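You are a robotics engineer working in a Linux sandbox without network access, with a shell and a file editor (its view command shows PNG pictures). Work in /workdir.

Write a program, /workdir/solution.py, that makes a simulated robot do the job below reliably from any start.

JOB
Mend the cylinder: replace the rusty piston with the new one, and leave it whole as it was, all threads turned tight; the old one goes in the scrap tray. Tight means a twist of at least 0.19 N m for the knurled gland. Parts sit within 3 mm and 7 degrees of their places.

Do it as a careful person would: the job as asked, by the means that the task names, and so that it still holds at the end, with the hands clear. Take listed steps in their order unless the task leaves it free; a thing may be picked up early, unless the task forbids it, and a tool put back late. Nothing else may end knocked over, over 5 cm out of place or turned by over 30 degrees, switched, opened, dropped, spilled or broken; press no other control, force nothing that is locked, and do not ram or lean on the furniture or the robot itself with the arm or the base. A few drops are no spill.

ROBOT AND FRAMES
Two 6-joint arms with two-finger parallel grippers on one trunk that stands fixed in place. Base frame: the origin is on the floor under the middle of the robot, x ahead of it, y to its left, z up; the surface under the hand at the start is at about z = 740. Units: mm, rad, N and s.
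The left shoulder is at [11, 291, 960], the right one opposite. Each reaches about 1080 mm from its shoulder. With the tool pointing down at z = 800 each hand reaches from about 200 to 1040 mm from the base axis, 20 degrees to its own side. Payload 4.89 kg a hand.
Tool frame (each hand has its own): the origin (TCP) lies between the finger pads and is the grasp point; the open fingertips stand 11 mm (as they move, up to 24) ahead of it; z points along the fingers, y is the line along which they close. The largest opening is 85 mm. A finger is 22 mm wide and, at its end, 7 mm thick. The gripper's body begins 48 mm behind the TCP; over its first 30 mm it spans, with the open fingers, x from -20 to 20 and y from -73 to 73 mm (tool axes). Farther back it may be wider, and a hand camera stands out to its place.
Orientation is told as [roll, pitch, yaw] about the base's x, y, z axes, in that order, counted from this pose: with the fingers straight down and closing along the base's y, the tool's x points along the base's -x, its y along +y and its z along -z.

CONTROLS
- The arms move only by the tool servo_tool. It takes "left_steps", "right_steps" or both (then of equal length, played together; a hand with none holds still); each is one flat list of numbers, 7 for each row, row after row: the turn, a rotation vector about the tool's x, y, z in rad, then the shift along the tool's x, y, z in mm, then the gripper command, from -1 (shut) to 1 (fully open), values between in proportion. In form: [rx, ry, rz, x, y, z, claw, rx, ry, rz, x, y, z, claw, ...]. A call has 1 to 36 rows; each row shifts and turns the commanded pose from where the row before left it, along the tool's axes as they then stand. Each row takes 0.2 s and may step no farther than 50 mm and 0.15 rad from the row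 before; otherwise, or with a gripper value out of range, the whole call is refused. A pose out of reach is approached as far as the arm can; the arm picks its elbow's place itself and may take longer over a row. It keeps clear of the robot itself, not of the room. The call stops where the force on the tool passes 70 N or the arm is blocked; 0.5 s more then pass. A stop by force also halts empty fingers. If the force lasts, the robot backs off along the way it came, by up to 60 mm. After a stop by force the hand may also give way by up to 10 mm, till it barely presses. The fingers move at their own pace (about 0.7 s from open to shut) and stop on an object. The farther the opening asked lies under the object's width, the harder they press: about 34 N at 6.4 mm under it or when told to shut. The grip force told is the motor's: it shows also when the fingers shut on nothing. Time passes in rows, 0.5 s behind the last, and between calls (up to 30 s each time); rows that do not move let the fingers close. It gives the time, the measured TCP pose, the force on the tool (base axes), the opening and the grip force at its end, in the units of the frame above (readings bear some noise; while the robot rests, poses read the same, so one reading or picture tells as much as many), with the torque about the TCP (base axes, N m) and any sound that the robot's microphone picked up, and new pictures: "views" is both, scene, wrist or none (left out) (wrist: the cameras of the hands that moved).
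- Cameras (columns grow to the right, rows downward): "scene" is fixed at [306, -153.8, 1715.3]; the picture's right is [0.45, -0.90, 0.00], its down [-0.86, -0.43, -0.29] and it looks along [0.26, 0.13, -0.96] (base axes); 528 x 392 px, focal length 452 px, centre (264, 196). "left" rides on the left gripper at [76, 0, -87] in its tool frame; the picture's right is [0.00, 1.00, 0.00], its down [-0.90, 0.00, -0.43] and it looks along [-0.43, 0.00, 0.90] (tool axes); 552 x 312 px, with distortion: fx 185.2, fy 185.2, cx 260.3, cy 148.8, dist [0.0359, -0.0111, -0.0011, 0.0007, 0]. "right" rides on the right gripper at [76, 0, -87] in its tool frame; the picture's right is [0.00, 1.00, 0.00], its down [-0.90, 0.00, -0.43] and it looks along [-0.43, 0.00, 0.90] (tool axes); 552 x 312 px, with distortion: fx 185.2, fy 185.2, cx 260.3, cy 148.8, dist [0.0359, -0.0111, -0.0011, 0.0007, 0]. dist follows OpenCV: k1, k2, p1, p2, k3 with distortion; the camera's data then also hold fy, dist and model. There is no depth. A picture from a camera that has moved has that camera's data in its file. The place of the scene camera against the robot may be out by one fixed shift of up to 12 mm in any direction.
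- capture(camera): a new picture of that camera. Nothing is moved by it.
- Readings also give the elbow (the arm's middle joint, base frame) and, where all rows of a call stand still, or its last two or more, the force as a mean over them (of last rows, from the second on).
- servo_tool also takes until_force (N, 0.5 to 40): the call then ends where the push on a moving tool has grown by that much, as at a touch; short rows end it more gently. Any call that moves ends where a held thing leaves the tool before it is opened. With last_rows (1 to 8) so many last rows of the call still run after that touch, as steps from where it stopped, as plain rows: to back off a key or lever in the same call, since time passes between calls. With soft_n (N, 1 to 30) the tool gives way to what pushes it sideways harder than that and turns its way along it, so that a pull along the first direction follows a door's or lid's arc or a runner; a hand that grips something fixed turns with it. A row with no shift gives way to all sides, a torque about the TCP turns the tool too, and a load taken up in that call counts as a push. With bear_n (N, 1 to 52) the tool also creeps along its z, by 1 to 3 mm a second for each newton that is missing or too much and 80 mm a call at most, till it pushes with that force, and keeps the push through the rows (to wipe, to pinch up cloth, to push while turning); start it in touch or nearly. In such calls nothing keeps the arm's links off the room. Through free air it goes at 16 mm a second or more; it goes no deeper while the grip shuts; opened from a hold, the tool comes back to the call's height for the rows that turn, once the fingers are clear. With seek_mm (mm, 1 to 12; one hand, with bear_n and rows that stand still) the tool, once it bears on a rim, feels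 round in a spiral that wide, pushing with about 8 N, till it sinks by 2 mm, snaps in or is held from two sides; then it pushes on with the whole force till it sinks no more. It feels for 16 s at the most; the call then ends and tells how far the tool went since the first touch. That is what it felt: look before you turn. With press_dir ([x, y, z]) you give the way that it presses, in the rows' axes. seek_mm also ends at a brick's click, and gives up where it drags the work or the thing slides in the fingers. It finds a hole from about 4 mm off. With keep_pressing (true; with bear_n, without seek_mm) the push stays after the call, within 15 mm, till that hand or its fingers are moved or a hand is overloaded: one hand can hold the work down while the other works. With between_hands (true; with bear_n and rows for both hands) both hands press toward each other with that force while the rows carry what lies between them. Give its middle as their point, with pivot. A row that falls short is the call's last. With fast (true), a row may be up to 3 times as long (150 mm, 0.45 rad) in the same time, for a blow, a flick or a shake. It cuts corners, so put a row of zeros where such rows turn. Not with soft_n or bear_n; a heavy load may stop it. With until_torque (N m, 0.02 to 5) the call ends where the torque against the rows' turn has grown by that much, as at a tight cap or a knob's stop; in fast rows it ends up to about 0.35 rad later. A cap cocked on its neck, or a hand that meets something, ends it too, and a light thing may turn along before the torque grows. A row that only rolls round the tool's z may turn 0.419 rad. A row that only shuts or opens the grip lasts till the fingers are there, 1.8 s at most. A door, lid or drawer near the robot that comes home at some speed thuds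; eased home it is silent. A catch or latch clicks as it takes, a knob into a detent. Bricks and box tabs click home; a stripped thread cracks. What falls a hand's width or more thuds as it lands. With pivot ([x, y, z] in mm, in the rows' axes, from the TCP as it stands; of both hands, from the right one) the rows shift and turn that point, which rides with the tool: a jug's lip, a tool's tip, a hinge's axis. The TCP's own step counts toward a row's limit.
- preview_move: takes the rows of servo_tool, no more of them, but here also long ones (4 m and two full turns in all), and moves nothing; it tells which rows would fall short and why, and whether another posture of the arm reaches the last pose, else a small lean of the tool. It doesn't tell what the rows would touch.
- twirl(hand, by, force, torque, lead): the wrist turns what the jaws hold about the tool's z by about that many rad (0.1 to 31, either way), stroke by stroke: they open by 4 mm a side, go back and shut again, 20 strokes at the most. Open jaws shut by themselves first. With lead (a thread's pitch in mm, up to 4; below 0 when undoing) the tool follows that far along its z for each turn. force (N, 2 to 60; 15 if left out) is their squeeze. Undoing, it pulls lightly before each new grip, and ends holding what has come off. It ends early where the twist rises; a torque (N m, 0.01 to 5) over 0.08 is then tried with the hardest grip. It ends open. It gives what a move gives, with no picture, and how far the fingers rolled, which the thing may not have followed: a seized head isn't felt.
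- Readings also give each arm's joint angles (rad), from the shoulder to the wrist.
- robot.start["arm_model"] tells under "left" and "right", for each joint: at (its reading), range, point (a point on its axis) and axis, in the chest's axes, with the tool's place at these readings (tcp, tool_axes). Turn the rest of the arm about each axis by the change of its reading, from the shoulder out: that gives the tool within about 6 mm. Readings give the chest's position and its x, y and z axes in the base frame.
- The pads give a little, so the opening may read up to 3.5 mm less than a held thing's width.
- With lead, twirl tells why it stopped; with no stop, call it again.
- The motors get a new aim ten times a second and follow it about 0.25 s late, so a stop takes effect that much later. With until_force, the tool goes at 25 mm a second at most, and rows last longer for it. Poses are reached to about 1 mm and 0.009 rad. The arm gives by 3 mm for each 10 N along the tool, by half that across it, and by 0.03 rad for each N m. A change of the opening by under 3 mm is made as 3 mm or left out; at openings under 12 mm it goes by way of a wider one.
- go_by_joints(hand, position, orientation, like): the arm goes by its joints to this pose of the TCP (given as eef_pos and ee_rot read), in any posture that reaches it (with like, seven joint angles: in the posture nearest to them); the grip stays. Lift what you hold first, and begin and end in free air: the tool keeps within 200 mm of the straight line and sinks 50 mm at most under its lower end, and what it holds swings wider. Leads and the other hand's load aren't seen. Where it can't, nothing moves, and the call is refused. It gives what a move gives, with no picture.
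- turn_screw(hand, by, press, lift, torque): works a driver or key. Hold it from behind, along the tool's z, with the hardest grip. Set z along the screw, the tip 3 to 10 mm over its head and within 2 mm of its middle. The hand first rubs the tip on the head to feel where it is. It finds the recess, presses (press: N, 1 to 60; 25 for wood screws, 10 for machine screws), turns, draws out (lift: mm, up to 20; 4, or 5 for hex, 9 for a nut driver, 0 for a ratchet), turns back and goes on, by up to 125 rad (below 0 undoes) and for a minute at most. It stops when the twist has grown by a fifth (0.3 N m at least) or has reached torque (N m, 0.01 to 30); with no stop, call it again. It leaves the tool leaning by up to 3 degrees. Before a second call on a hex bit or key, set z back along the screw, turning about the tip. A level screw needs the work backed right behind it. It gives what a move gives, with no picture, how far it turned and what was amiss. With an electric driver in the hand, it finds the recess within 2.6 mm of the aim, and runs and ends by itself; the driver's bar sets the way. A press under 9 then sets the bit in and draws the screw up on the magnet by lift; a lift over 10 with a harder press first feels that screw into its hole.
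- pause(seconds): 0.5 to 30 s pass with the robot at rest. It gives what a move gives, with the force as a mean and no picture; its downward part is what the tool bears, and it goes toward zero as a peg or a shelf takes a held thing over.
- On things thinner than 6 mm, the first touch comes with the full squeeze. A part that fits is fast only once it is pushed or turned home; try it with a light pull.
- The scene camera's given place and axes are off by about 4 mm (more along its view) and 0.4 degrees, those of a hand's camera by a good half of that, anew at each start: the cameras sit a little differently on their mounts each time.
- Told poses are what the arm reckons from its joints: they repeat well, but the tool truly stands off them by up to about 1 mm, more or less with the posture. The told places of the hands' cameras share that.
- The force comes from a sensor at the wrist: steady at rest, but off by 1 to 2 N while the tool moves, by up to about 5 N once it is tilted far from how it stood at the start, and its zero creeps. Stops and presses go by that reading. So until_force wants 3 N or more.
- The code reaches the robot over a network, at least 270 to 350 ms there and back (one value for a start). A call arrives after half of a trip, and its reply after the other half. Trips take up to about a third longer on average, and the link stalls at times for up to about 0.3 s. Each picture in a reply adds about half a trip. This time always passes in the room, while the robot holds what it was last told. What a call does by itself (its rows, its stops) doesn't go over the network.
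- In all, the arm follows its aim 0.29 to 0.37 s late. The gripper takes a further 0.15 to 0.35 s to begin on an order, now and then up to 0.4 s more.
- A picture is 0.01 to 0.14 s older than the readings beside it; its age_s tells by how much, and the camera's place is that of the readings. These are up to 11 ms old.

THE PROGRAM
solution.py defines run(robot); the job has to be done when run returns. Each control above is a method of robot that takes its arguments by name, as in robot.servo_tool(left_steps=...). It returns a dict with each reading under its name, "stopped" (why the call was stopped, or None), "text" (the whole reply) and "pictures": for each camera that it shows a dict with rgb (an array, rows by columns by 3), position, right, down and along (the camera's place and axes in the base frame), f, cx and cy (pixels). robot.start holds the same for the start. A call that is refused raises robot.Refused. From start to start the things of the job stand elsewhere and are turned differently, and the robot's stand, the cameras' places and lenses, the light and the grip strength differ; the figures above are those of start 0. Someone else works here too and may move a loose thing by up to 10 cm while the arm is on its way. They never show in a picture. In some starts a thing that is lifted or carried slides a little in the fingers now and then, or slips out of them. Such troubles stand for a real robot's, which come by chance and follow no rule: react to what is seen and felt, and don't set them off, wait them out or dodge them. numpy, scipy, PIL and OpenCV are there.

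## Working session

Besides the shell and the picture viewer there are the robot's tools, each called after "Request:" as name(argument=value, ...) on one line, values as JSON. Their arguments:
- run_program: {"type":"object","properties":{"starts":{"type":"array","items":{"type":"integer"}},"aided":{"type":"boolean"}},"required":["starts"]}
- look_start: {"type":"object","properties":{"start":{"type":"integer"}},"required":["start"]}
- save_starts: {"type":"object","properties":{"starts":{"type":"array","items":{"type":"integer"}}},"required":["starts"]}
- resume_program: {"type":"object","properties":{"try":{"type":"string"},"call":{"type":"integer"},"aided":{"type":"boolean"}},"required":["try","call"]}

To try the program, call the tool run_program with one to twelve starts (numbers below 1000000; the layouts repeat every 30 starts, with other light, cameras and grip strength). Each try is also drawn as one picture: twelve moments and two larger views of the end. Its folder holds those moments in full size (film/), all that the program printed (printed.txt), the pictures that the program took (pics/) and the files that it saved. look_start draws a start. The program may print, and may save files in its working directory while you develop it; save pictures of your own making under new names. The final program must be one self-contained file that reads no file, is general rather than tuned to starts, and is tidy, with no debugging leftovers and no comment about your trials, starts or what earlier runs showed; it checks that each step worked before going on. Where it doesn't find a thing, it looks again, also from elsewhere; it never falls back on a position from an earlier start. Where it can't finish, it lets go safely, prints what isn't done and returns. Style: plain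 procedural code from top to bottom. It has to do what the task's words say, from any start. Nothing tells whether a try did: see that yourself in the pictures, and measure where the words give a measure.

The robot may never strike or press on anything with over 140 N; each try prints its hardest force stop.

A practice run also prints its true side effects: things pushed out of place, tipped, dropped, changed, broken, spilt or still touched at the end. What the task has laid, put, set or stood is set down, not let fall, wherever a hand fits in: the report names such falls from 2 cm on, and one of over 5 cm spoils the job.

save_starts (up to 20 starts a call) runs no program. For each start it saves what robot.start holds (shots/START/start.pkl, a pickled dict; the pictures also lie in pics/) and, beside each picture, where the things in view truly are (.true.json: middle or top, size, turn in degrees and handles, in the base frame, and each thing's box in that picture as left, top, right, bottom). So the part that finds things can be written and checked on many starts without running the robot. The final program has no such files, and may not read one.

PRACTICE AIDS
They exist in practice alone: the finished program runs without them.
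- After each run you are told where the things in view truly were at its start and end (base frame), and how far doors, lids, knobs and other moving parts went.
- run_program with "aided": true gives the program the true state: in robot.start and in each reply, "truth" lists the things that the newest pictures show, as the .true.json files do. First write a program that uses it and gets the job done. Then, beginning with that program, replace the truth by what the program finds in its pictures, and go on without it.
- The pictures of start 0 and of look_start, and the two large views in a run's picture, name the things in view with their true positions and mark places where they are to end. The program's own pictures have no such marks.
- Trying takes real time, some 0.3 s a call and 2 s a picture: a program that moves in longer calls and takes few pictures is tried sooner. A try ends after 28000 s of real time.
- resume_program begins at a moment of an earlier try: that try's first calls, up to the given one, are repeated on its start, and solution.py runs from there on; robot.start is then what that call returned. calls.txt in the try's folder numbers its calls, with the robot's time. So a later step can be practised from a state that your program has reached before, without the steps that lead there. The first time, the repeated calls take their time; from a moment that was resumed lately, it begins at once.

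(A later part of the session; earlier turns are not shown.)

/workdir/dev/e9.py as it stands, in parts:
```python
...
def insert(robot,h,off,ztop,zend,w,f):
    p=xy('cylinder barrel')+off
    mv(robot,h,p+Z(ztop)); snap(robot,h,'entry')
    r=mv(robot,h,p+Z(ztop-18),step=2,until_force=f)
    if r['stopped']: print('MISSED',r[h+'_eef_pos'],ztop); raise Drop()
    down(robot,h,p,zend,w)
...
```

```bash
cd /workdir; for s in 3 4; do echo "=== $s"; wc runs/012_start$s/log.txt; cut -c1-170 runs/012_start$s/log.txt | head -330; done
```

```text
=== 3
  82 1202 6508 runs/012_start3/log.txt
spots [array([ 620., -200.,    0.]), array([530.,   0.,   0.]), array([ 500., -240.,    0.])]
   inhand gripped thread guard thread guard [ 0.1 -0.  15.9] tilt 0 op 18.8
   inhand lifted thread guard [-0.1 -0.  15.9] tilt 0 op 18.8
   inhand carried thread guard [ 0.2  0.3 16.1] tilt 0 op 18.8
   inhand low thread guard [ 0.6 -0.  16.7] tilt 0 op 18.8
   down thread guard 0.8 48.0
   inhand released thread guard thread guard [ 0.4  0.1 16.8] tilt 0 op 40.0
   inhand gripped knurled gland knurled gland [ 0.4  0.3 14. ] tilt 0 op 55.5
pre t 62.7 p [625.6, -77.7, 847.6] rot [-0.002, -0.002, 0.695] F [-0.3, 0.2, 10.4] Tz -0.07 op 54.0 stop 
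grip 66 t 64.7 p [625.6, -77.8, 847.5] rot [0.0, -0.002, 0.696] F [-0.1, 0.3, 0.3] Tz -0.02 op 66.0 stop 
SHORT [625. -78. 845.] [625.4 -77.5 840.6]
grip 0 t 71.2 p [625.7, -77.7, 840.9] rot [0.002, -0.002, -2.197] F [0.5, 0.1, 0.5] Tz -0.02 op 56.0 stop 
un t 76.4 p [625.6, -78.2, 842.0] rot [0.002, -0.002, 2.997] F [-1.3, -0.5, 6.8] Tz -0.04 op 56.0 stop 
grip 66 t 78.4 p [625.5, -78.3, 842.0] rot [0.002, -0.002, 3.0] F [0.0, -0.1, 0.2] Tz -0.01 op 66.8 stop 
grip 0 t 88.1 p [624.9, -78.6, 844.9] rot [-0.001, -0.002, -2.197] F [0.1, 0.5, 0.0] Tz -0.03 op 56.0 stop 
un t 93.3 p [624.9, -78.0, 846.0] rot [-0.002, -0.004, 2.997] F [-1.1, -0.8, 5.0] Tz -0.07 op 56.0 stop 
grip 66 t 95.3 p [624.9, -78.1, 846.0] rot [-0.002, -0.003, 2.998] F [0.2, 0.2, 0.2] Tz -0.02 op 66.4 stop 
grip 0 t 105.0 p [625.0, -78.3, 845.8] rot [-0.002, -0.004, -2.196] F [0.2, -0.1, 0.2] Tz -0.02 op 55.5 stop 
un t 110.2 p [624.7, -78.1, 847.2] rot [0.0, -0.004, 2.997] F [-1.1, -0.7, 4.6] Tz -0.06 op 55.5 stop 
grip 66 t 112.2 p [624.7, -78.2, 847.1] rot [0.0, -0.003, 2.999] F [0.2, -0.2, 0.0] Tz -0.02 op 66.0 stop 
grip 0 t 122.1 p [625.0, -78.1, 846.6] rot [-0.002, 0.0, -2.201] F [0.5, 0.2, 0.3] Tz -0.01 op 55.5 stop 
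un t 127.3 p [625.6, -77.9, 847.3] rot [-0.001, -0.002, 2.995] F [-1.1, -0.7, 7.0] Tz -0.08 op 55.5 stop 
grip 66 t 129.3 p [625.5, -77.9, 847.3] rot [-0.002, -0.002, 2.998] F [0.3, 0.0, 0.1] Tz -0.03 op 66.4 stop 
   inhand loose knurled gland [-1.3  0.3 10.9] tilt 0 op 66.4
grip 0 t 136.1 p [624.7, -78.3, 847.0] rot [-0.002, 0.0, -0.002] F [0.6, -0.4, 0.1] Tz -0.03 op 55.2 stop 
   inhand gripped knurled gland knurled gland [-1.3  0.3 11. ] tilt 0 op 55.2
   inhand lifted knurled gland [-0.3  0.3 10.4] tilt 0 op 55.2
   inhand carried knurled gland [-1.1 -0.2 11.1] tilt 0 op 55.2
   inhand low knurled gland [-0.9  0.1 11.1] tilt 0 op 55.2
   down knurled gland -1.3 147.1
   inhand released knurled gland knurled gland [-0.5  0.  11.4] tilt 0 op 74.8
   inhand gripped rusty piston rusty piston [-0.1  0.1 48.4] tilt 0 op 12.0
   inhand lifted rusty piston [ 0.1  0.3 48.4] tilt 0 op 12.0
   inhand carried rusty piston [-0.1 -0.1 48.5] tilt 0 op 12.0
   inhand low rusty piston [-0.4 -0.1 48.7] tilt 0 op 12.0
   down rusty piston 0.4 170.6
   inhand released rusty piston rusty piston [-0.1  0.1 48.4] tilt 0 op 45.2
   inhand gripped new piston new piston [-0.3  0.2 48. ] tilt 0 op 12.0
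   inhand lifted new piston [-0.2 -0.6 47.5] tilt 0 op 12.0
   inhand carried new piston [-0.4  0.  47.8] tilt 0 op 12.0
   inhand entry new piston [-0.5 -0.1 48.6] tilt 0 op 12.0
   inhand low new piston [-0.8 -0.3 48.2] tilt 0 op 12.0
   down new piston -0.2 202.1
   inhand released new piston new piston [-0.7 -0.2 47.8] tilt 0 op 45.2
   inhand gripped stop sleeve stop sleeve [ 6.1 -0.  20. ] tilt 0 op 28.1
   inhand lifted stop sleeve [ 5.  -0.1 20.3] tilt 0 op 28.1
   inhand carried stop sleeve [ 5.7 -0.6 20.5] tilt 0 op 28.1
   inhand entry stop sleeve [ 5.8 -0.5 20.7] tilt 0 op 28.1
   inhand low stop sleeve [ 5.3 -0.1 20.2] tilt 0 op 28.1
   down stop sleeve 0.5 234.3
   inhand released stop sleeve stop sleeve [25.1 -0.3 54.2] tilt 0 op 44.8
   inhand gripped knurled gland knurled gland [-0.4 -0.3 11.8] tilt 0 op 55.2
   inhand lifted knurled gland [-0.2 -0.4 11.8] tilt 0 op 55.2
   inhand carried knurled gland [-0.5 -0.2 11.7] tilt 0 op 55.2
   inhand entry knurled gland [-0.1 -0.2 12.6] tilt 0 op 55.2
   inhand low knurled gland [-0.1 -0.3 12.4] tilt 0 op 55.2
   down knurled gland 0.2 266.4
   inhand released knurled gland knurled gland [ 0.1 -0.  12.2] tilt 0 op 66.0
grip 0 t 274.8 p [624.9, -77.8, 849.1] rot [0.0, -0.004, 2.801] F [0.4, -0.2, 0.5] Tz -0.01 op 55.5 stop 
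on t 279.6 p [625.1, -77.8, 847.8] rot [0.003, -0.002, -1.894] F [-0.9, -0.6, 7.0] Tz 0.03 op 55.5 stop 
grip 66 t 281.5 p [625.1, -77.9, 847.8] rot [0.003, -0.002, -1.896] F [0.0, 0.3, 0.6] Tz -0.01 op 66.4 stop 
grip 0 t 290.7 p [624.8, -77.7, 845.6] rot [0.002, -0.004, 2.8] F [0.4, 0.1, 0.4] Tz -0.03 op 55.5 stop 
on t 295.4 p [624.9, -78.1, 844.2] rot [0.004, 0.004, -1.895] F [-2.1, -1.3, 7.0] Tz 0.01 op 55.2 stop 
grip 66 t 297.4 p [624.9, -78.1, 844.2] rot [0.004, 0.005, -1.899] F [0.7, 0.0, 0.1] Tz -0.02 op 66.0 stop 
grip 0 t 305.9 p [624.7, -77.4, 844.5] rot [-0.002, -0.004, 2.8] F [0.0, 0.5, 0.3] Tz -0.03 op 55.2 stop 
on t 310.7 p [625.1, -77.8, 843.2] rot [0.003, 0.0, -1.897] F [-1.4, -3.4, 6.6] Tz 0.02 op 54.8 stop 
grip 66 t 312.7 p [625.1, -77.9, 843.2] rot [0.003, 0.0, -1.899] F [0.3, 0.0, 0.0] Tz -0.01 op 66.8 stop 
grip 0 t 321.5 p [624.6, -77.3, 843.9] rot [0.002, -0.004, 2.803] F [0.3, 0.1, 0.2] Tz -0.03 op 54.8 stop 
on t 325.5 p [625.7, -78.2, 842.9] rot [0.002, -0.003, -0.799] F [1.1, -3.1, 6.5] Tz 0.01 op 54.8 stop 
0.01 842.8; 0.01 842.7; 0.01 842.7; 0.02 842.6; 0.01 842.6; 0.02 842.5; 0.04 842.5; 0.06 842.5; 0.14 842.5; 0.22 842.4; 0.27 842.3; 0.32 842.1; 0.33 842.0; 0.28 841.8; 0.
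   inhand gripped thread guard thread guard [-0.9 -0.1 14.6] tilt 0 op 18.8
   inhand lifted thread guard [-1.8 -0.4 14.7] tilt 0 op 18.8
   inhand carried thread guard [-1.   0.2 15.2] tilt 0 op 18.8
   inhand entry thread guard [-0.4 -0.4 14.8] tilt 0 op 18.8
   down thread guard -0.5 385.5
   inhand released thread guard thread guard [-0.2 -0.2 15.5] tilt 0 op 40.0
   inhand gripped rusty piston rusty piston [-0.5 -0.3 48.8] tilt 0 op 12.0
   inhand lifted rusty piston [-0.8 -0.8 49.1] tilt 0 op 12.0
   inhand carried rusty piston [-1.1  0.1 48.9] tilt 0 op 12.0
   inhand low rusty piston [-0.7 -0.7 48.6] tilt 0 op 12.0
   down rusty piston 0.7 411.8
   inhand released rusty piston rusty piston [-0.3  0.3 48.6] tilt 0 op 45.2
=== 4
  41  616 3354 runs/012_start4/log.txt
spots [array([460., -20.,   0.]), array([590.,  50.,   0.]), array([ 620., -180.,    0.])]
   inhand gripped thread guard thread guard [-0.3 -0.7 15.8] tilt 0 op 18.4
   inhand lifted thread guard [-1.4 -0.9 16.4] tilt 0 op 18.4
   inhand carried thread guard [-1.  -1.  16.6] tilt 0 op 18.4
   inhand low thread guard [-1.6 -0.5 15.9] tilt 0 op 18.4
   down thread guard 0.8 52.3
   inhand released thread guard thread guard [-1.2 -0.5 16.8] tilt 0 op 40.0
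   inhand gripped knurled gland knurled gland [-0.1 -0.5 13.6] tilt 0 op 54.8
pre t 68.5 p [569.8, -68.8, 845.7] rot [0.002, -0.005, 0.695] F [-1.9, 1.4, 10.9] Tz -0.04 op 54.8 stop 
grip 66 t 70.5 p [569.8, -68.7, 845.8] rot [0.002, -0.003, 0.697] F [-0.7, -0.1, -0.3] Tz 0.01 op 66.8 stop 
SHORT [570. -69. 845.] [569.5 -69.5 840.9]
grip 0 t 77.7 p [569.5, -69.4, 840.9] rot [0.0, -0.002, -2.197] F [-0.4, 0.0, 0.6] Tz 0.02 op 56.0 stop 
un t 83.0 p [569.2, -68.6, 842.3] rot [0.0, 0.0, 3.0] F [-4.2, 2.0, 4.9] Tz -0.02 op 56.0 stop 
grip 66 t 85.1 p [569.2, -68.5, 842.3] rot [0.0, 0.0, 3.002] F [-0.9, -0.2, 0.2] Tz 0.02 op 66.4 stop 
grip 0 t 95.4 p [569.8, -69.3, 843.6] rot [0.0, 0.002, -2.199] F [-0.5, -0.1, -0.4] Tz 0.01 op 56.0 stop 
un t 100.7 p [569.7, -68.6, 844.8] rot [0.002, -0.002, 2.995] F [-1.6, 1.4, 6.1] Tz -0.04 op 56.0 stop 
grip 66 t 103.0 p [569.7, -68.6, 844.8] rot [0.002, -0.002, 2.997] F [-0.2, 0.3, -0.7] Tz 0.01 op 66.4 stop 
grip 0 t 113.3 p [569.7, -69.5, 846.1] rot [0.005, -0.002, -2.196] F [-0.1, 0.3, 0.3] Tz 0.01 op 55.6 stop 
un t 118.6 p [569.4, -68.7, 847.0] rot [0.0, -0.003, 2.998] F [-0.8, 1.1, 4.4] Tz -0.04 op 55.6 stop 
grip 66 t 120.7 p [569.4, -68.7, 847.1] rot [0.0, -0.003, 3.0] F [0.0, -0.2, 0.3] Tz 0.01 op 66.0 stop 
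grip 0 t 130.9 p [569.5, -69.5, 846.2] rot [0.002, 0.0, -2.201] F [-0.2, 0.0, 0.1] Tz 0.0 op 55.2 stop 
un t 136.3 p [569.9, -69.2, 846.8] rot [-0.004, -0.003, 2.997] F [-1.8, 1.7, 6.4] Tz -0.04 op 54.8 stop 
grip 66 t 138.4 p [569.9, -69.2, 846.8] rot [-0.004, -0.004, 2.999] F [-0.8, 0.3, -0.1] Tz 0.01 op 66.8 stop 
   inhand loose knurled gland [-1.3 -0.7 11.1] tilt 0 op 66.8
grip 0 t 145.8 p [569.6, -69.2, 847.1] rot [-0.002, -0.002, -0.002] F [-0.2, -0.3, -0.5] Tz 0.0 op 56.0 stop 
   inhand gripped knurled gland knurled gland [-1.4 -0.8 11.1] tilt 0 op 56.0
   inhand lifted knurled gland [-0.5 -0.8 10.7] tilt 0 op 56.0
   inhand carried knurled gland [-0.8 -0.9 11.2] tilt 0 op 56.0
   inhand low knurled gland [-1.5 -0.8 11.3] tilt 0 op 56.0
   down knurled gland -1.2 158.2
   inhand released knurled gland knurled gland [-1.2 -1.1 11.5] tilt 0 op 75.2
   inhand gripped rusty piston rusty piston [-0.6 -0.4 48.4] tilt 0 op 11.6
   inhand lifted rusty piston [-0.4 -0.3 48.6] tilt 0 op 11.6
   inhand carried rusty piston [-0.2 -0.4 48.3] tilt 0 op 11.6
   inhand low rusty piston [-0.2 -0.6 48.7] tilt 0 op 11.6
   down rusty piston 0.6 183.4
   inhand released rusty piston rusty piston [-0.4 -0.9 48.5] tilt 0 op 45.2
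   inhand gripped new piston new piston [ 0.2 -0.1 48.1] tilt 0 op 12.0
STOPPED 203.0 stopped in row 5 (right hand): the held thing left the tool; the commanded pose is now the measured one [468.0, -163.9, 918.6] 0.0
['stopped in row 5 (right hand): the held thing left the tool; the commanded pose is now the measured one']
   inhand dropped new piston [ -0.9   0.2 115.7] tilt 0 op 0.0
```

```bash
cd /workdir; for s in 5 6 7 8; do echo "=== $s"; grep -v -e '^grip' -e '^un ' runs/012_start$s/log.txt | cut -c1-330 | awk '/inhand/{k=$0; if(p++%3) next} {print}' | tail -32; done; grep '^0.01 842.8' runs/012_start3/log.txt; ls runs/012_start4 runs/012_start4/film
```

```text
=== 5
spots [array([ 460., -100.,    0.]), array([ 440., -220.,    0.]), array([ 600., -290.,    0.])]
   inhand gripped thread guard thread guard [-0.1  0.3 15.2] tilt 0 op 18.7
   inhand low thread guard [-0.3 -0.  15.6] tilt 1 op 18.7
   down thread guard 0.1 53.0
pre t 68.3 p [553.3, -176.6, 845.6] rot [-0.004, -0.002, 0.7] F [-3.5, -4.3, 11.7] Tz -0.05 op 55.8 stop 
   inhand loose knurled gland [-0.2  0.  11.3] tilt 0 op 66.0
   inhand carried knurled gland [ 0.1  0.  11.6] tilt 0 op 56.1
   down knurled gland -0.5 152.9
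   inhand gripped rusty piston rusty piston [-0.2 -0.2 48.7] tilt 0 op 11.6
   inhand low rusty piston [ 0.  -0.2 48.3] tilt 0 op 11.6
   down rusty piston 0.7 177.8
   inhand lifted new piston [-0.6  0.5 48.1] tilt 0 op 11.9
   inhand low new piston [-0.1 -0.  48.1] tilt 0 op 11.9
   down new piston 0.5 212.1
   inhand lifted stop sleeve [ 6.6  0.5 20.3] tilt 0 op 27.9
   inhand low stop sleeve [ 5.9 -0.2 20.3] tilt 0 op 27.9
   down stop sleeve -0.2 245.8
   inhand lifted knurled gland [ 0.4  0.1 12.4] tilt 0 op 56.1
   inhand low knurled gland [ 0.4  0.3 12.6] tilt 0 op 56.1
   down knurled gland 0.6 279.0
on t 292.4 p [551.3, -176.3, 847.7] rot [0.0, 0.002, -1.895] F [-2.3, -1.0, 6.5] Tz 0.04 op 56.1 stop 
on t 308.0 p [551.3, -175.7, 845.0] rot [0.0, -0.002, -1.895] F [-1.3, -0.4, 4.3] Tz 0.06 op 56.1 stop 
on t 323.5 p [551.3, -176.2, 843.2] rot [-0.002, -0.002, -1.897] F [-0.9, -0.5, 4.2] Tz 0.06 op 56.1 stop 
on t 338.2 p [551.4, -175.7, 843.5] rot [0.0, -0.003, -0.799] F [-1.7, -0.6, 3.1] Tz 0.04 op 56.1 stop 
0.05 843.4; 0.06 843.4; 0.07 843.4; 0.05 843.3; 0.06 843.3; 0.05 843.3; 0.07 843.3; 0.13 843.2; 0.21 843.2; 0.3 843.1; 0.35 843.0; grip 70 t 357.5 p [551.4, -175.6, 843.1] rot [0.005, 0.002, -1.885] F [0.1, 0.1, -0.3] Tz 0.01 op 70.4 stop 
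   inhand lifted thread guard [-0.7  0.2 14.9] tilt 0 op 18.7
   down thread guard -0.5 385.3
   inhand released thread guard thread guard [-0.5  0.1 15.5] tilt 0 op 40.1
   inhand carried rusty piston [-1.  -0.1 48.2] tilt 0 op 11.6
   down rusty piston 0.5 413.2
=== 6
spots [array([ 610., -300.,    0.]), array([ 490., -200.,    0.]), array([620., -50.,   0.])]
   inhand gripped thread guard thread guard [-0.   0.1 16. ] tilt 0 op 18.8
   CHANGED flange screw [736.0, -755.0, 763.0] [688.0, -707.0, 763.0] 0
   CHANGED spacer bush [610.0, -715.0, 748.0] [555.0, -715.0, 748.0] 0
   inhand low thread guard [-0.4 -0.2 16.3] tilt 0 op 18.8
   down thread guard 1.1 49.3
pre t 64.2 p [609.4, -179.7, 845.9] rot [-0.001, -0.002, 0.7] F [-2.4, -0.6, 9.7] Tz -0.06 op 55.7 stop 
   inhand loose knurled gland [-1.1 -0.1 11.6] tilt 0 op 66.1
   inhand carried knurled gland [-0.9  0.4 10.7] tilt 0 op 55.7
   down knurled gland -0.9 149.2
   inhand gripped rusty piston rusty piston [ 0.2 -0.7 48.2] tilt 0 op 11.6
STOPPED 163.8 stopped in row 7 (right hand): the held thing left the tool; the commanded pose is now the measured one [608.6, -179.7, 964.6] 0.0
['stopped in row 7 (right hand): the held thing left the tool; the commanded pose is now the measured one']
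=== 7
spots [array([ 580., -280.,    0.]), array([610., -40.,   0.]), array([ 460., -250.,    0.])]
   inhand gripped thread guard thread guard [-0.2  0.3 15.2] tilt 0 op 18.9
   CHANGED flange screw [638.0, -755.0, 763.0] [638.0, -707.0, 763.0] 0
   inhand low thread guard [ 0.4 -0.  15.4] tilt 0 op 18.9
   down thread guard 0.1 52.3
pre t 68.1 p [614.4, -162.8, 844.2] rot [0.002, -0.004, 0.693] F [0.2, -1.1, 6.8] Tz -0.12 op 55.9 stop 
   inhand loose knurled gland [-0.2  0.2 11.5] tilt 0 op 66.2
   inhand carried knurled gland [ 0.3  0.4 11.1] tilt 0 op 55.5
   down knurled gland -0.6 155.5
   inhand gripped rusty piston rusty piston [-0.1  0.4 48.4] tilt 0 op 11.8
   inhand low rusty piston [-0.9  0.9 47.5] tilt 0 op 11.8
   down rusty piston 0.1 180.1
   inhand lifted new piston [-1.5  0.6 48.5] tilt 0 op 11.8
   inhand low new piston [-1.6  0.5 48.5] tilt 1 op 11.8
   down new piston 0.8 213.7
   inhand lifted stop sleeve [ 5.   0.7 20.8] tilt 0 op 27.4
   inhand low stop sleeve [ 5.2  0.4 21.2] tilt 0 op 27.4
   down stop sleeve 0.5 248.2
   inhand lifted knurled gland [-0.9  0.2 12.1] tilt 0 op 55.5
   inhand low knurled gland [-0.9 -0.2 12.7] tilt 0 op 55.5
   down knurled gland 0.3 282.5
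on t 296.1 p [613.0, -162.4, 848.1] rot [0.003, 0.0, -1.895] F [-0.3, -0.5, 6.0] Tz 0.04 op 55.5 stop 
on t 311.8 p [613.2, -161.8, 845.4] rot [0.002, -0.002, -1.892] F [-1.1, -0.1, 4.7] Tz 0.04 op 55.5 stop 
on t 327.9 p [613.1, -162.5, 843.7] rot [0.005, 0.004, -1.892] F [-1.2, -1.5, 6.0] Tz 0.04 op 55.5 stop 
on t 343.1 p [613.3, -162.3, 843.6] rot [0.002, -0.002, -0.799] F [0.0, -1.2, 5.9] Tz 0.04 op 55.5 stop 
0.04 843.5; 0.04 843.5; 0.04 843.5; 0.04 843.4; 0.05 843.4; 0.05 843.3; 0.07 843.3; 0.15 843.3; 0.21 843.2; 0.29 843.1; 0.34 843.1; grip 70 t 363.3 p [613.0, -162.1, 843.1] rot [0.005, 0.003, -1.887] F [-0.3, 0.6, 0.1] Tz 0.01 op 70.3 stop 
   inhand lifted thread guard [-0.7  0.  15.3] tilt 0 op 18.9
   down thread guard 0.6 391.5
   inhand released thread guard thread guard [-0.9 -0.2 16.5] tilt 0 op 40.0
   inhand carried rusty piston [-0.3  0.3 48.9] tilt 0 op 11.8
   down rusty piston 0.5 418.6
=== 8
   inhand low thread guard [ 0.1 -0.2 16. ] tilt 0 op 18.4
   down thread guard 0.5 51.5
pre t 67.1 p [462.1, 99.6, 847.9] rot [0.002, -0.003, 0.698] F [1.1, 1.3, 9.4] Tz -0.04 op 54.0 stop 
   inhand loose knurled gland [ 0.4  0.2 11.4] tilt 0 op 66.4
   inhand carried knurled gland [-0.   0.3 10.7] tilt 0 op 55.6
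   down knurled gland -0.9 156.3
   inhand gripped rusty piston rusty piston [-0.3 -0.2 48.3] tilt 0 op 11.9
   inhand low rusty piston [-0.6  0.2 48.6] tilt 0 op 11.9
   down rusty piston 0.1 182.3
   inhand lifted new piston [ 0.4  0.1 48.9] tilt 0 op 11.6
   inhand low new piston [ 0.4  0.3 48.8] tilt 0 op 11.6
   down new piston 0.7 216.9
   CHANGED flange screw [638.0, -607.0, 763.0] [686.0, -607.0, 763.0] 0
   inhand lifted stop sleeve [ 6.5 -0.3 19.8] tilt 0 op 27.5
   inhand low stop sleeve [ 6.8 -0.1 20. ] tilt 0 op 27.5
   down stop sleeve 0.4 254.4
   inhand lifted knurled gland [ 0.2  0.3 12.4] tilt 0 op 55.6
   inhand low knurled gland [ 0.9  0.6 13.3] tilt 0 op 55.6
   down knurled gland 1.0 290.2
on t 304.5 p [462.3, 99.1, 848.1] rot [0.0, 0.0, -1.893] F [-1.6, 1.6, 4.8] Tz 0.05 op 55.6 stop 
on t 320.3 p [462.4, 99.0, 845.2] rot [-0.002, 0.0, -1.896] F [-1.7, 1.5, 7.2] Tz 0.06 op 55.6 stop 
on t 336.1 p [462.2, 98.3, 843.6] rot [0.0, -0.001, -1.897] F [-0.9, -1.1, 4.9] Tz 0.05 op 55.6 stop 
on t 351.1 p [462.1, 98.5, 843.5] rot [0.0, -0.003, -0.794] F [-0.8, -1.3, 4.7] Tz 0.05 op 55.6 stop 
0.05 843.5; 0.06 843.4; 0.05 843.4; 0.06 843.4; 0.05 843.4; 0.04 843.3; 0.08 843.3; 0.15 843.3; 0.21 843.3; 0.3 843.2; 0.25 843.2; 0.37 842.9; grip 70 t 373.0 p [462.4, 99.4, 842.9] rot [0.002, 0.005, -1.988] F [0.3, -0.2, 0.2] Tz 0.02 op 70.5 stop 
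   inhand lifted thread guard [-0.3  0.3 15.4] tilt 1 op 18.4
   down thread guard 0.3 401.8
   inhand released thread guard thread guard [-0.1 -0.1 16.3] tilt 0 op 39.7
   CHANGED flange screw [686.0, -607.0, 763.0] [638.0, -607.0, 763.0] 0
   CHANGED flange screw [638.0, -607.0, 763.0] [686.0, -607.0, 763.0] 0
STOPPED 422.9 stopped in row 6 (right hand): the held thing left the tool; the commanded pose is now the measured one [627.8, -70.6, 1015.3] 0.0
['heard: thud', 'stopped in row 6 (right hand): the held thing left the tool; the commanded pose is now the measured one']
   inhand dropped rusty piston [  3.9 -59.1 212. ] tilt 0 op 0.0
0.01 842.8; 0.01 842.7; 0.01 842.7; 0.02 842.6; 0.01 842.6; 0.02 842.5; 0.04 842.5; 0.06 842.5; 0.14 842.5; 0.22 842.4; 0.27 842.3; 0.32 842.1; 0.33 842.0; 0.28 841.8; 0.32 841.8; 0.28 841.6; 0.33 841.5; 0.31 841.3; 0.29 841.1; 0.35 841.1; grip 70 t 358.3 p [625.9, -77.6, 841.1] rot [-0.002, 0.005, -2.709] F [0.2, -0.2, 0.1] Tz -0.03 op 70.8 stop 
runs/012_start4:
calls.txt
film
film.png
log.pkl
log.txt
pics
printed.txt
solution.py

runs/012_start4/film:
00_0s.png
01_13s.png
02_28s.png
03_46s.png
04_63s.png
05_83s.png
06_95s.png
07_119s.png
08_146s.png
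09_174s.png
10_190s.png
11_207s.png
```

```bash
cd /workdir
cat > dev/ds.py <<'E'
import pickle, glob, numpy as np, cv2
def load(p): return pickle.load(open(glob.glob('/workdir/runs/'+p)[0]+'/log.pkl','rb'))
def sheet(items,out,cols=3,scale=1,label=None):
    ims=[]
    for i,e in enumerate(items):
        im=e['pic']['rgb'] if isinstance(e,dict) else e
        im=cv2.resize(np.ascontiguousarray(im),None,fx=scale,fy=scale,interpolation=cv2.INTER_CUBIC)
        t=label[i] if label else (e['tag'] if isinstance(e,dict) else '')
        cv2.putText(im,t,(4,14),0,.45,(255,255,0),1); ims.append(im)
    H=max(i.shape[0] for i in ims); W=max(i.shape[1] for i in ims); R=-(-len(ims)//cols)
    o=np.zeros((R*H,cols*W,3),np.uint8)
    for k,i in enumerate(ims): o[k//cols*H:k//cols*H+i.shape[0],k%cols*W:k%cols*W+i.shape[1]]=i
    cv2.imwrite(out,o[...,::-1])
E
python3 -c "
import sys; sys.path.insert(0,'dev')
from ds import *
L=load('012_start3'); print([(i,e['tag']) for i,e in enumerate(L)])
print({k:(v if k!='rgb' else v.shape) for k,v in L[0]['pic'].items()})
sheet([L[i] for i in (0,2,3,4,6,10,16,18,19,28,32,37)],'m0.png',3,1)
"
```

```text
[(0, 'survey'), (1, 'survey'), (2, 'cal'), (3, 'cal'), (4, 'cal'), (5, 'cal'), (6, 'cal'), (7, 'cal'), (8, 'cal'), (9, 'cal'), (10, 'over thread guard'), (11, 'at thread guard'), (12, 'gripped thread guard'), (13, 'lifted'), (14, 'carried'), (15, 'low'), (16, 'released thread guard'), (17, 'over knurled gland'), (18, 'at knurled gland'), (19, 'gripped knurled gland'), (20, 'loose'), (21, 'gripped knurled gland'), (22, 'lifted'), (23, 'carried'), (24, 'low'), (25, 'released knurled gland'), (26, 'over rusty piston'), (27, 'at rusty piston'), (28, 'gripped rusty piston'), (29, 'lifted'), (30, 'carried'), (31, 'low'), (32, 'released rusty piston'),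 (33, 'plate'), (34, 'plate'), (35, 'over new piston'), (36, 'hover new piston'), (37, 'at new piston'), (38, 'gripped new piston'), (39, 'lifted'), (40, 'carried'), (41, 'entry'), (42, 'low'), (43, 'released new piston'), (44, 'rod'), (45, 'over rusty'), (46, 'over stop sleeve'), (47, 'hover stop sleeve'), (48, 'at stop sleeve'), (49, 'gripped stop sleeve'), (50, 'lifted'), (51, 'carried'), (52, 'entry'), (53, 'low'), (54, 'released stop sleeve'), (55, 'sleeve in'), (56, 'plate'), (57, 'over knurled gland'), (58, 'hover knurled gland'), (59, 'at knurled gland'), (60, 'gripped knurled gland'), (61, 'lifted'), (62, 'carried'), (63, 'entry'), (64, 'low'), (65, 'released knurled gland'), (66, 'tight'), (67, 'over thread guard'), (68, 'hover thread guard'), (69, 'at thread guard'), (70, 'gripped thread guard'), (71, 'lifted'), (72, 'carried'), (73, 'entry'), (74, 'released thread guard'), (75, 'whole'), (76, 'over rusty piston'), (77, 'hover rusty piston'), (78, 'at rusty piston'), (79, 'gripped rusty piston'), (80, 'lifted'), (81, 'carried'), (82, 'low'), (83, 'released rusty piston'), (84, 'end'), (85, 'end')]
{'position': array([ 483.9,  -79.6, 1146.8]), 'right': array([-5.0e-04,  1.0e+00, -1.3e-03]), 'down': array([0.9025, 0.001 , 0.4306]), 'along': array([ 0.4306, -0.001 , -0.9025]), 'f': 185.2, 'cx': 260.3, 'cy': 148.8, 'fy': 185.2, 'dist': array([ 0.0359, -0.0111, -0.0011,  0.0007,  0.    ]), 'model': 'radial', 'age_s': 0.034, 'rgb': (312, 552, 3)}
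```

View /workdir/m0.png

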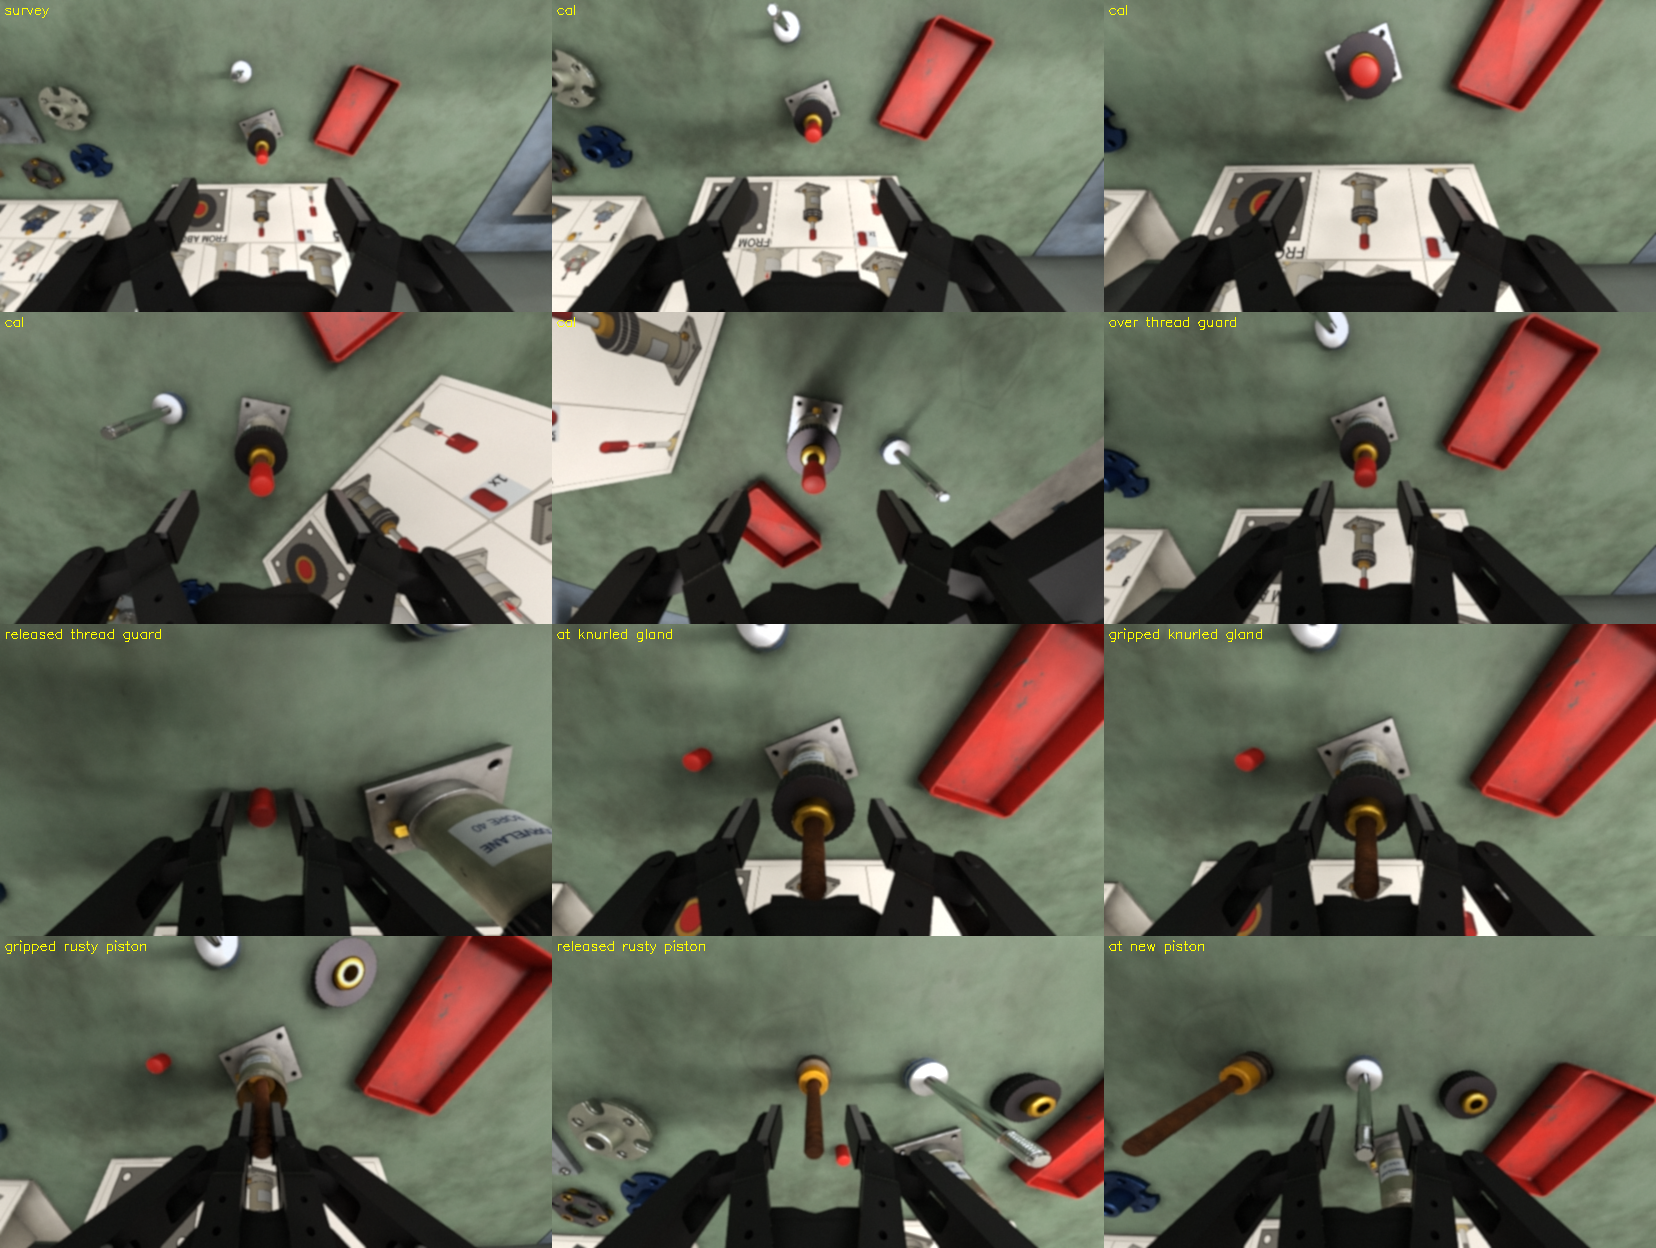

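```bash
cd /workdir; python3 -c "
import sys; sys.path.insert(0,'dev')
from ds import *
L=load('012_start5')
sheet([L[i] for i in (29,33,39,41,44,47,49,52,55,58,63,73)],'m0.png',3,1)
import pickle
P=[pickle.load(open('shots/%d/start.pkl'%s,'rb')) for s in range(0,30)]
sheet([p['pictures']['right']['rgb'] for p in P[6:30]],'m1.png',4,.7,[str(i) for i in range(6,30)])
"
```

```text
(no output)
```

View /workdir/m0.png

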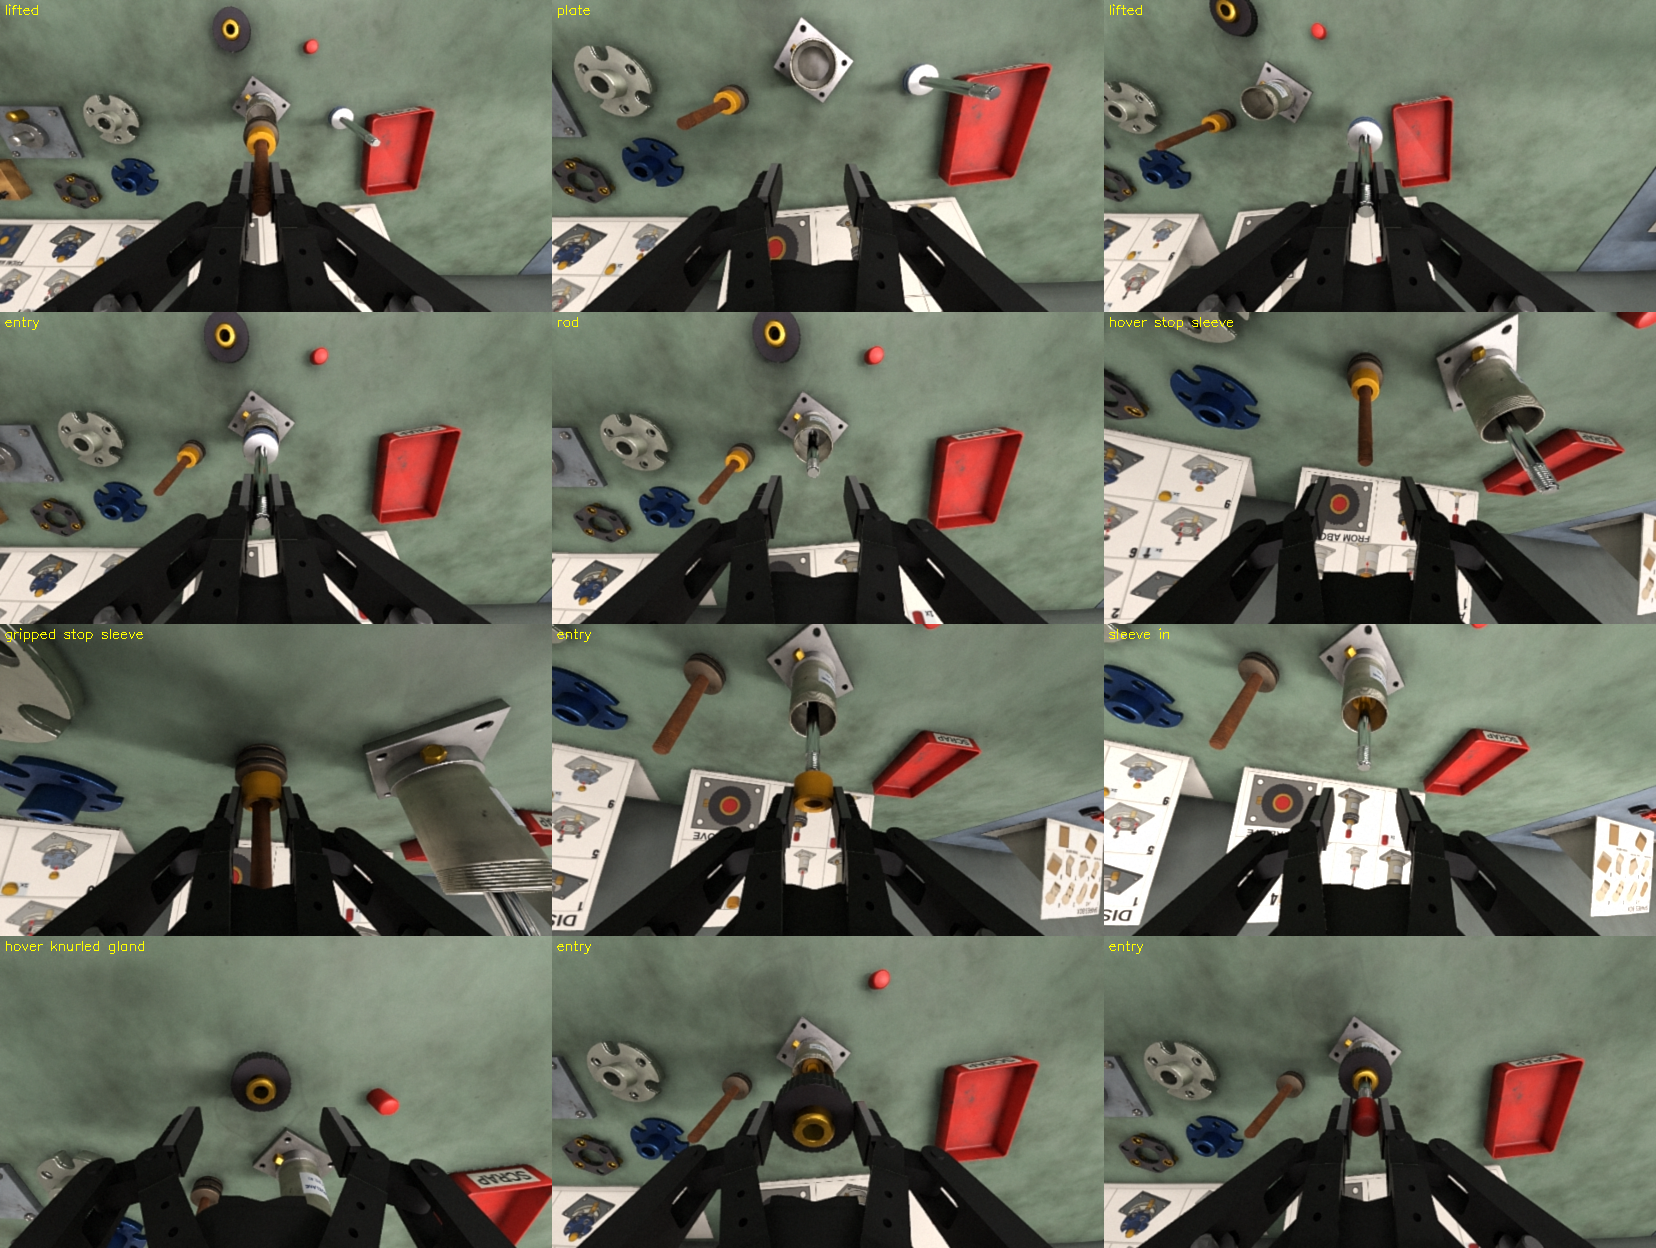

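View /workdir/m1.png

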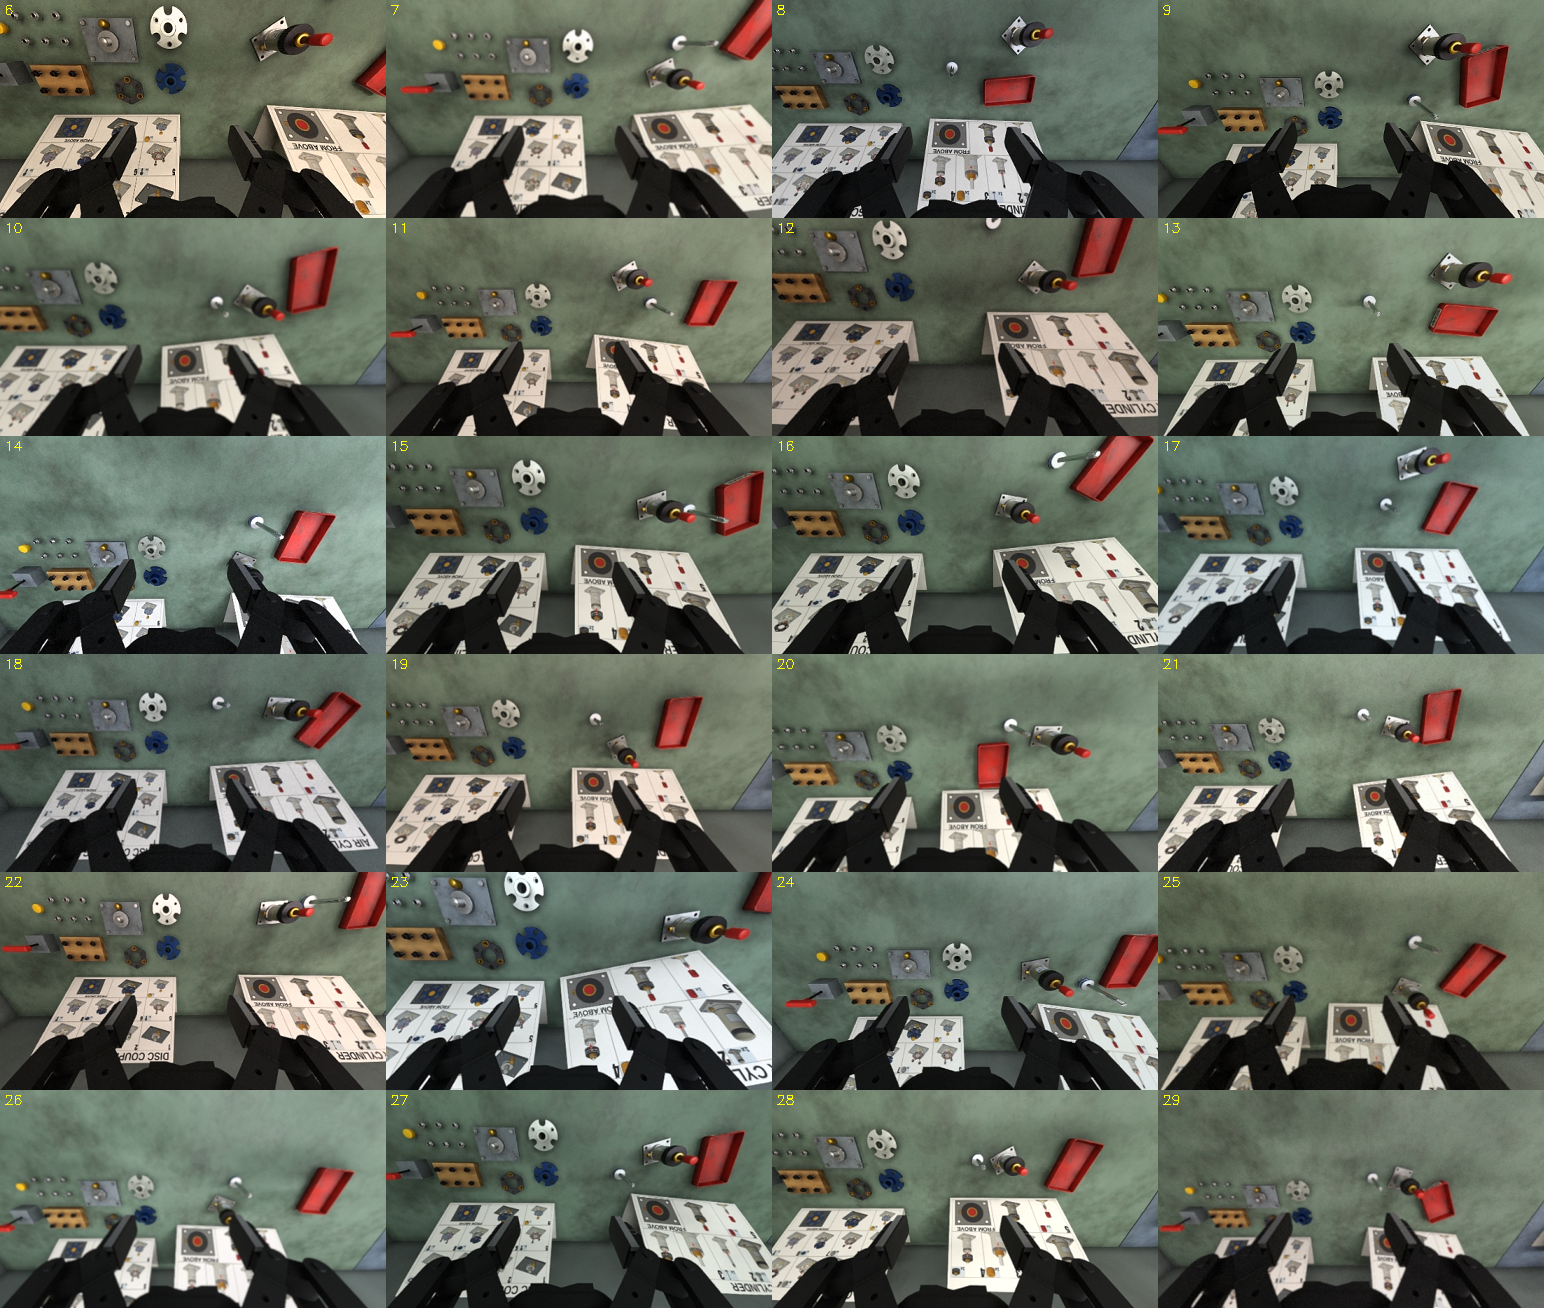

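```bash
cd /workdir; python3 -c "
import cv2
im=cv2.imread('runs/012_start5/film.png'); print(im.shape); h=im.shape[0]; cv2.imwrite('m0.png',im[int(h*.56):])
import pickle,json,glob,numpy as np
for s in range(30):
    T={}
    for f in glob.glob('shots/%d/**/*.true.json'%s,recursive=True):
        d=json.load(open(f)); d=d if isinstance(d,list) else d.get('things',d)
        for t in d:
            if 'centre' in t and not(t['name']=='leaflet' and t['centre'][1]<-300): T[t['name']]=t
    g=lambda n:(np.array(T[n]['centre'][:2]).astype(int).tolist(),T[n].get('yaw')) if n in T else None
    print(s,'cyl',g('cylinder barrel'),'new',g('new piston'),'tray',g('scrap tray'),'leaf',g('leaflet'),'hub',g('thick lobed hub'))
print(T['leaflet']); print(T['cylinder barrel']); print(T['scrap tray'])
"
```

```text
(1000, 1280, 3)
0 cyl ([669, -129], -106.0) new ([502, -129], 3.0) tray ([585, 172], -112.0) leaf ([856, 15], -92.0) hub ([531, -445], -90.0)
1 cyl ([618, -188], -126.0) new ([572, -80], 37.0) tray ([505, 193], -81.0) leaf ([847, 68], -82.0) hub ([531, -445], -90.0)
2 cyl ([503, -33], -104.0) new ([770, -114], -85.0) tray ([691, 148], -82.0) leaf None hub ([581, -495], -90.0)
3 cyl ([625, -78], -68.0) new ([504, -118], -92.0) tray ([588, 114], -109.0) leaf ([877, -104], -90.0) hub ([581, -495], -90.0)
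4 cyl ([570, -69], -169.0) new ([468, -164], -84.0) tray ([584, 211], -114.0) leaf ([827, -1], -97.0) hub ([531, -445], -90.0)
5 cyl ([553, -176], -126.0) new ([572, -30], 130.0) tray ([644, 81], -80.0) leaf None hub ([581, -445], -90.0)
6 cyl ([609, -180], -55.0) new ([501, -71], 144.0) tray ([665, 176], -114.0) leaf None hub ([581, -445], -90.0)
7 cyl ([614, -163], -61.0) new ([522, -146], 115.0) tray ([477, 65], -109.0) leaf None hub ([531, -445], -90.0)
8 cyl ([462, 99], -131.0) new ([553, -107], -55.0) tray ([636, 94], -175.0) leaf ([864, 7], -92.0) hub ([531, -345], -90.0)
9 cyl ([418, -210], -129.0) new ([584, -210], 134.0) tray ([511, -29], -70.0) leaf ([790, 34], -97.0) hub ([531, -495], -90.0)
10 cyl ([596, -78], -118.0) new ([602, -189], 148.0) tray ([545, 79], -75.0) leaf ([853, -157], -82.0) hub ([531, -545], -90.0)
11 cyl ([463, -80], -58.0) new ([558, 28], -104.0) tray ([562, 238], -91.0) leaf None hub ([531, -395], -90.0)
12 cyl ([630, -9], -123.0) new ([485, -163], -156.0) tray ([539, 143], -84.0) leaf ([844, 63], -91.0) hub ([531, -445], -90.0)
13 cyl ([553, 57], -120.0) new ([636, -166], -62.0) tray ([701, 143], -5.0) leaf None hub ([631, -395], -90.0)
14 cyl ([695, -225], -112.0) new ([540, -213], 2.0) tray ([595, -58], -96.0) leaf None hub ([631, -545], -90.0)
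15 cyl ([658, -19], -71.0) new ([672, 90], -154.0) tray ([658, 235], -63.0) leaf ([910, -53], -94.0) hub ([581, -395], -90.0)
16 cyl ([603, -113], -100.0) new ([477, -13], 156.0) tray ([490, 130], -113.0) leaf ([834, 75], -83.0) hub ([531, -445], -90.0)
17 cyl ([451, 17], -72.0) new ([570, -48], -115.0) tray ([590, 168], -101.0) leaf None hub ([531, -395], -90.0)
18 cyl ([588, -116], -94.0) new ([567, -325], -172.0) tray ([635, 55], -115.0) leaf None hub ([581, -545], -90.0)
19 cyl ([659, -34], -154.0) new ([548, -137], 70.0) tray ([569, 149], -86.0) leaf ([850, -7], -91.0) hub ([531, -445], -90.0)
20 cyl ([574, 104], -90.0) new ([535, -20], -90.0) tray ([680, -58], 94.0) leaf None hub ([581, -395], -90.0)
21 cyl ([569, 53], -103.0) new ([523, -67], -125.0) tray ([539, 191], -81.0) leaf ([886, 135], -80.0) hub None
22 cyl ([542, -91], -87.0) new ([514, 13], 81.0) tray ([507, 198], -85.0) leaf ([872, 49], -91.0) hub ([531, -445], -90.0)
23 cyl ([616, -138], -81.0) new ([361, -178], 135.0) tray ([494, 63], -93.0) leaf ([819, -240], -78.0) hub ([531, -545], -90.0)
24 cyl ([626, -235], -78.0) new ([678, -52], 15.0) tray ([599, 45], -88.0) leaf ([891, 6], -98.0) hub ([581, -495], -90.0)
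25 cyl ([693, -83], -109.0) new ([524, -99], 152.0) tray ([626, 105], -111.0) leaf ([862, -161], -91.0) hub ([581, -495], -90.0)
26 cyl ([710, -41], -113.0) new ([611, -7], -110.0) tray ([650, 307], -96.0) leaf None hub ([631, -345], -90.0)
27 cyl ([580, -66], -74.0) new ([655, -179], 151.0) tray ([608, 132], -79.0) leaf ([854, 83], -96.0) hub ([531, -445], -90.0)
28 cyl ([584, -29], -60.0) new ([578, -126], -37.0) tray ([605, 198], -101.0) leaf ([828, -13], -90.0) hub None
29 cyl ([580, -44], -14.0) new ([573, -152], -105.0) tray ([682, 121], -61.0) leaf None hub NoneTraceback (most recent call last):
  File "<string>", line 13, in <module>
    print(T['leaflet']); print(T['cylinder barrel']); print(T['scrap tray'])
          ~^^^^^^^^^^^
KeyError: 'leaflet'
```

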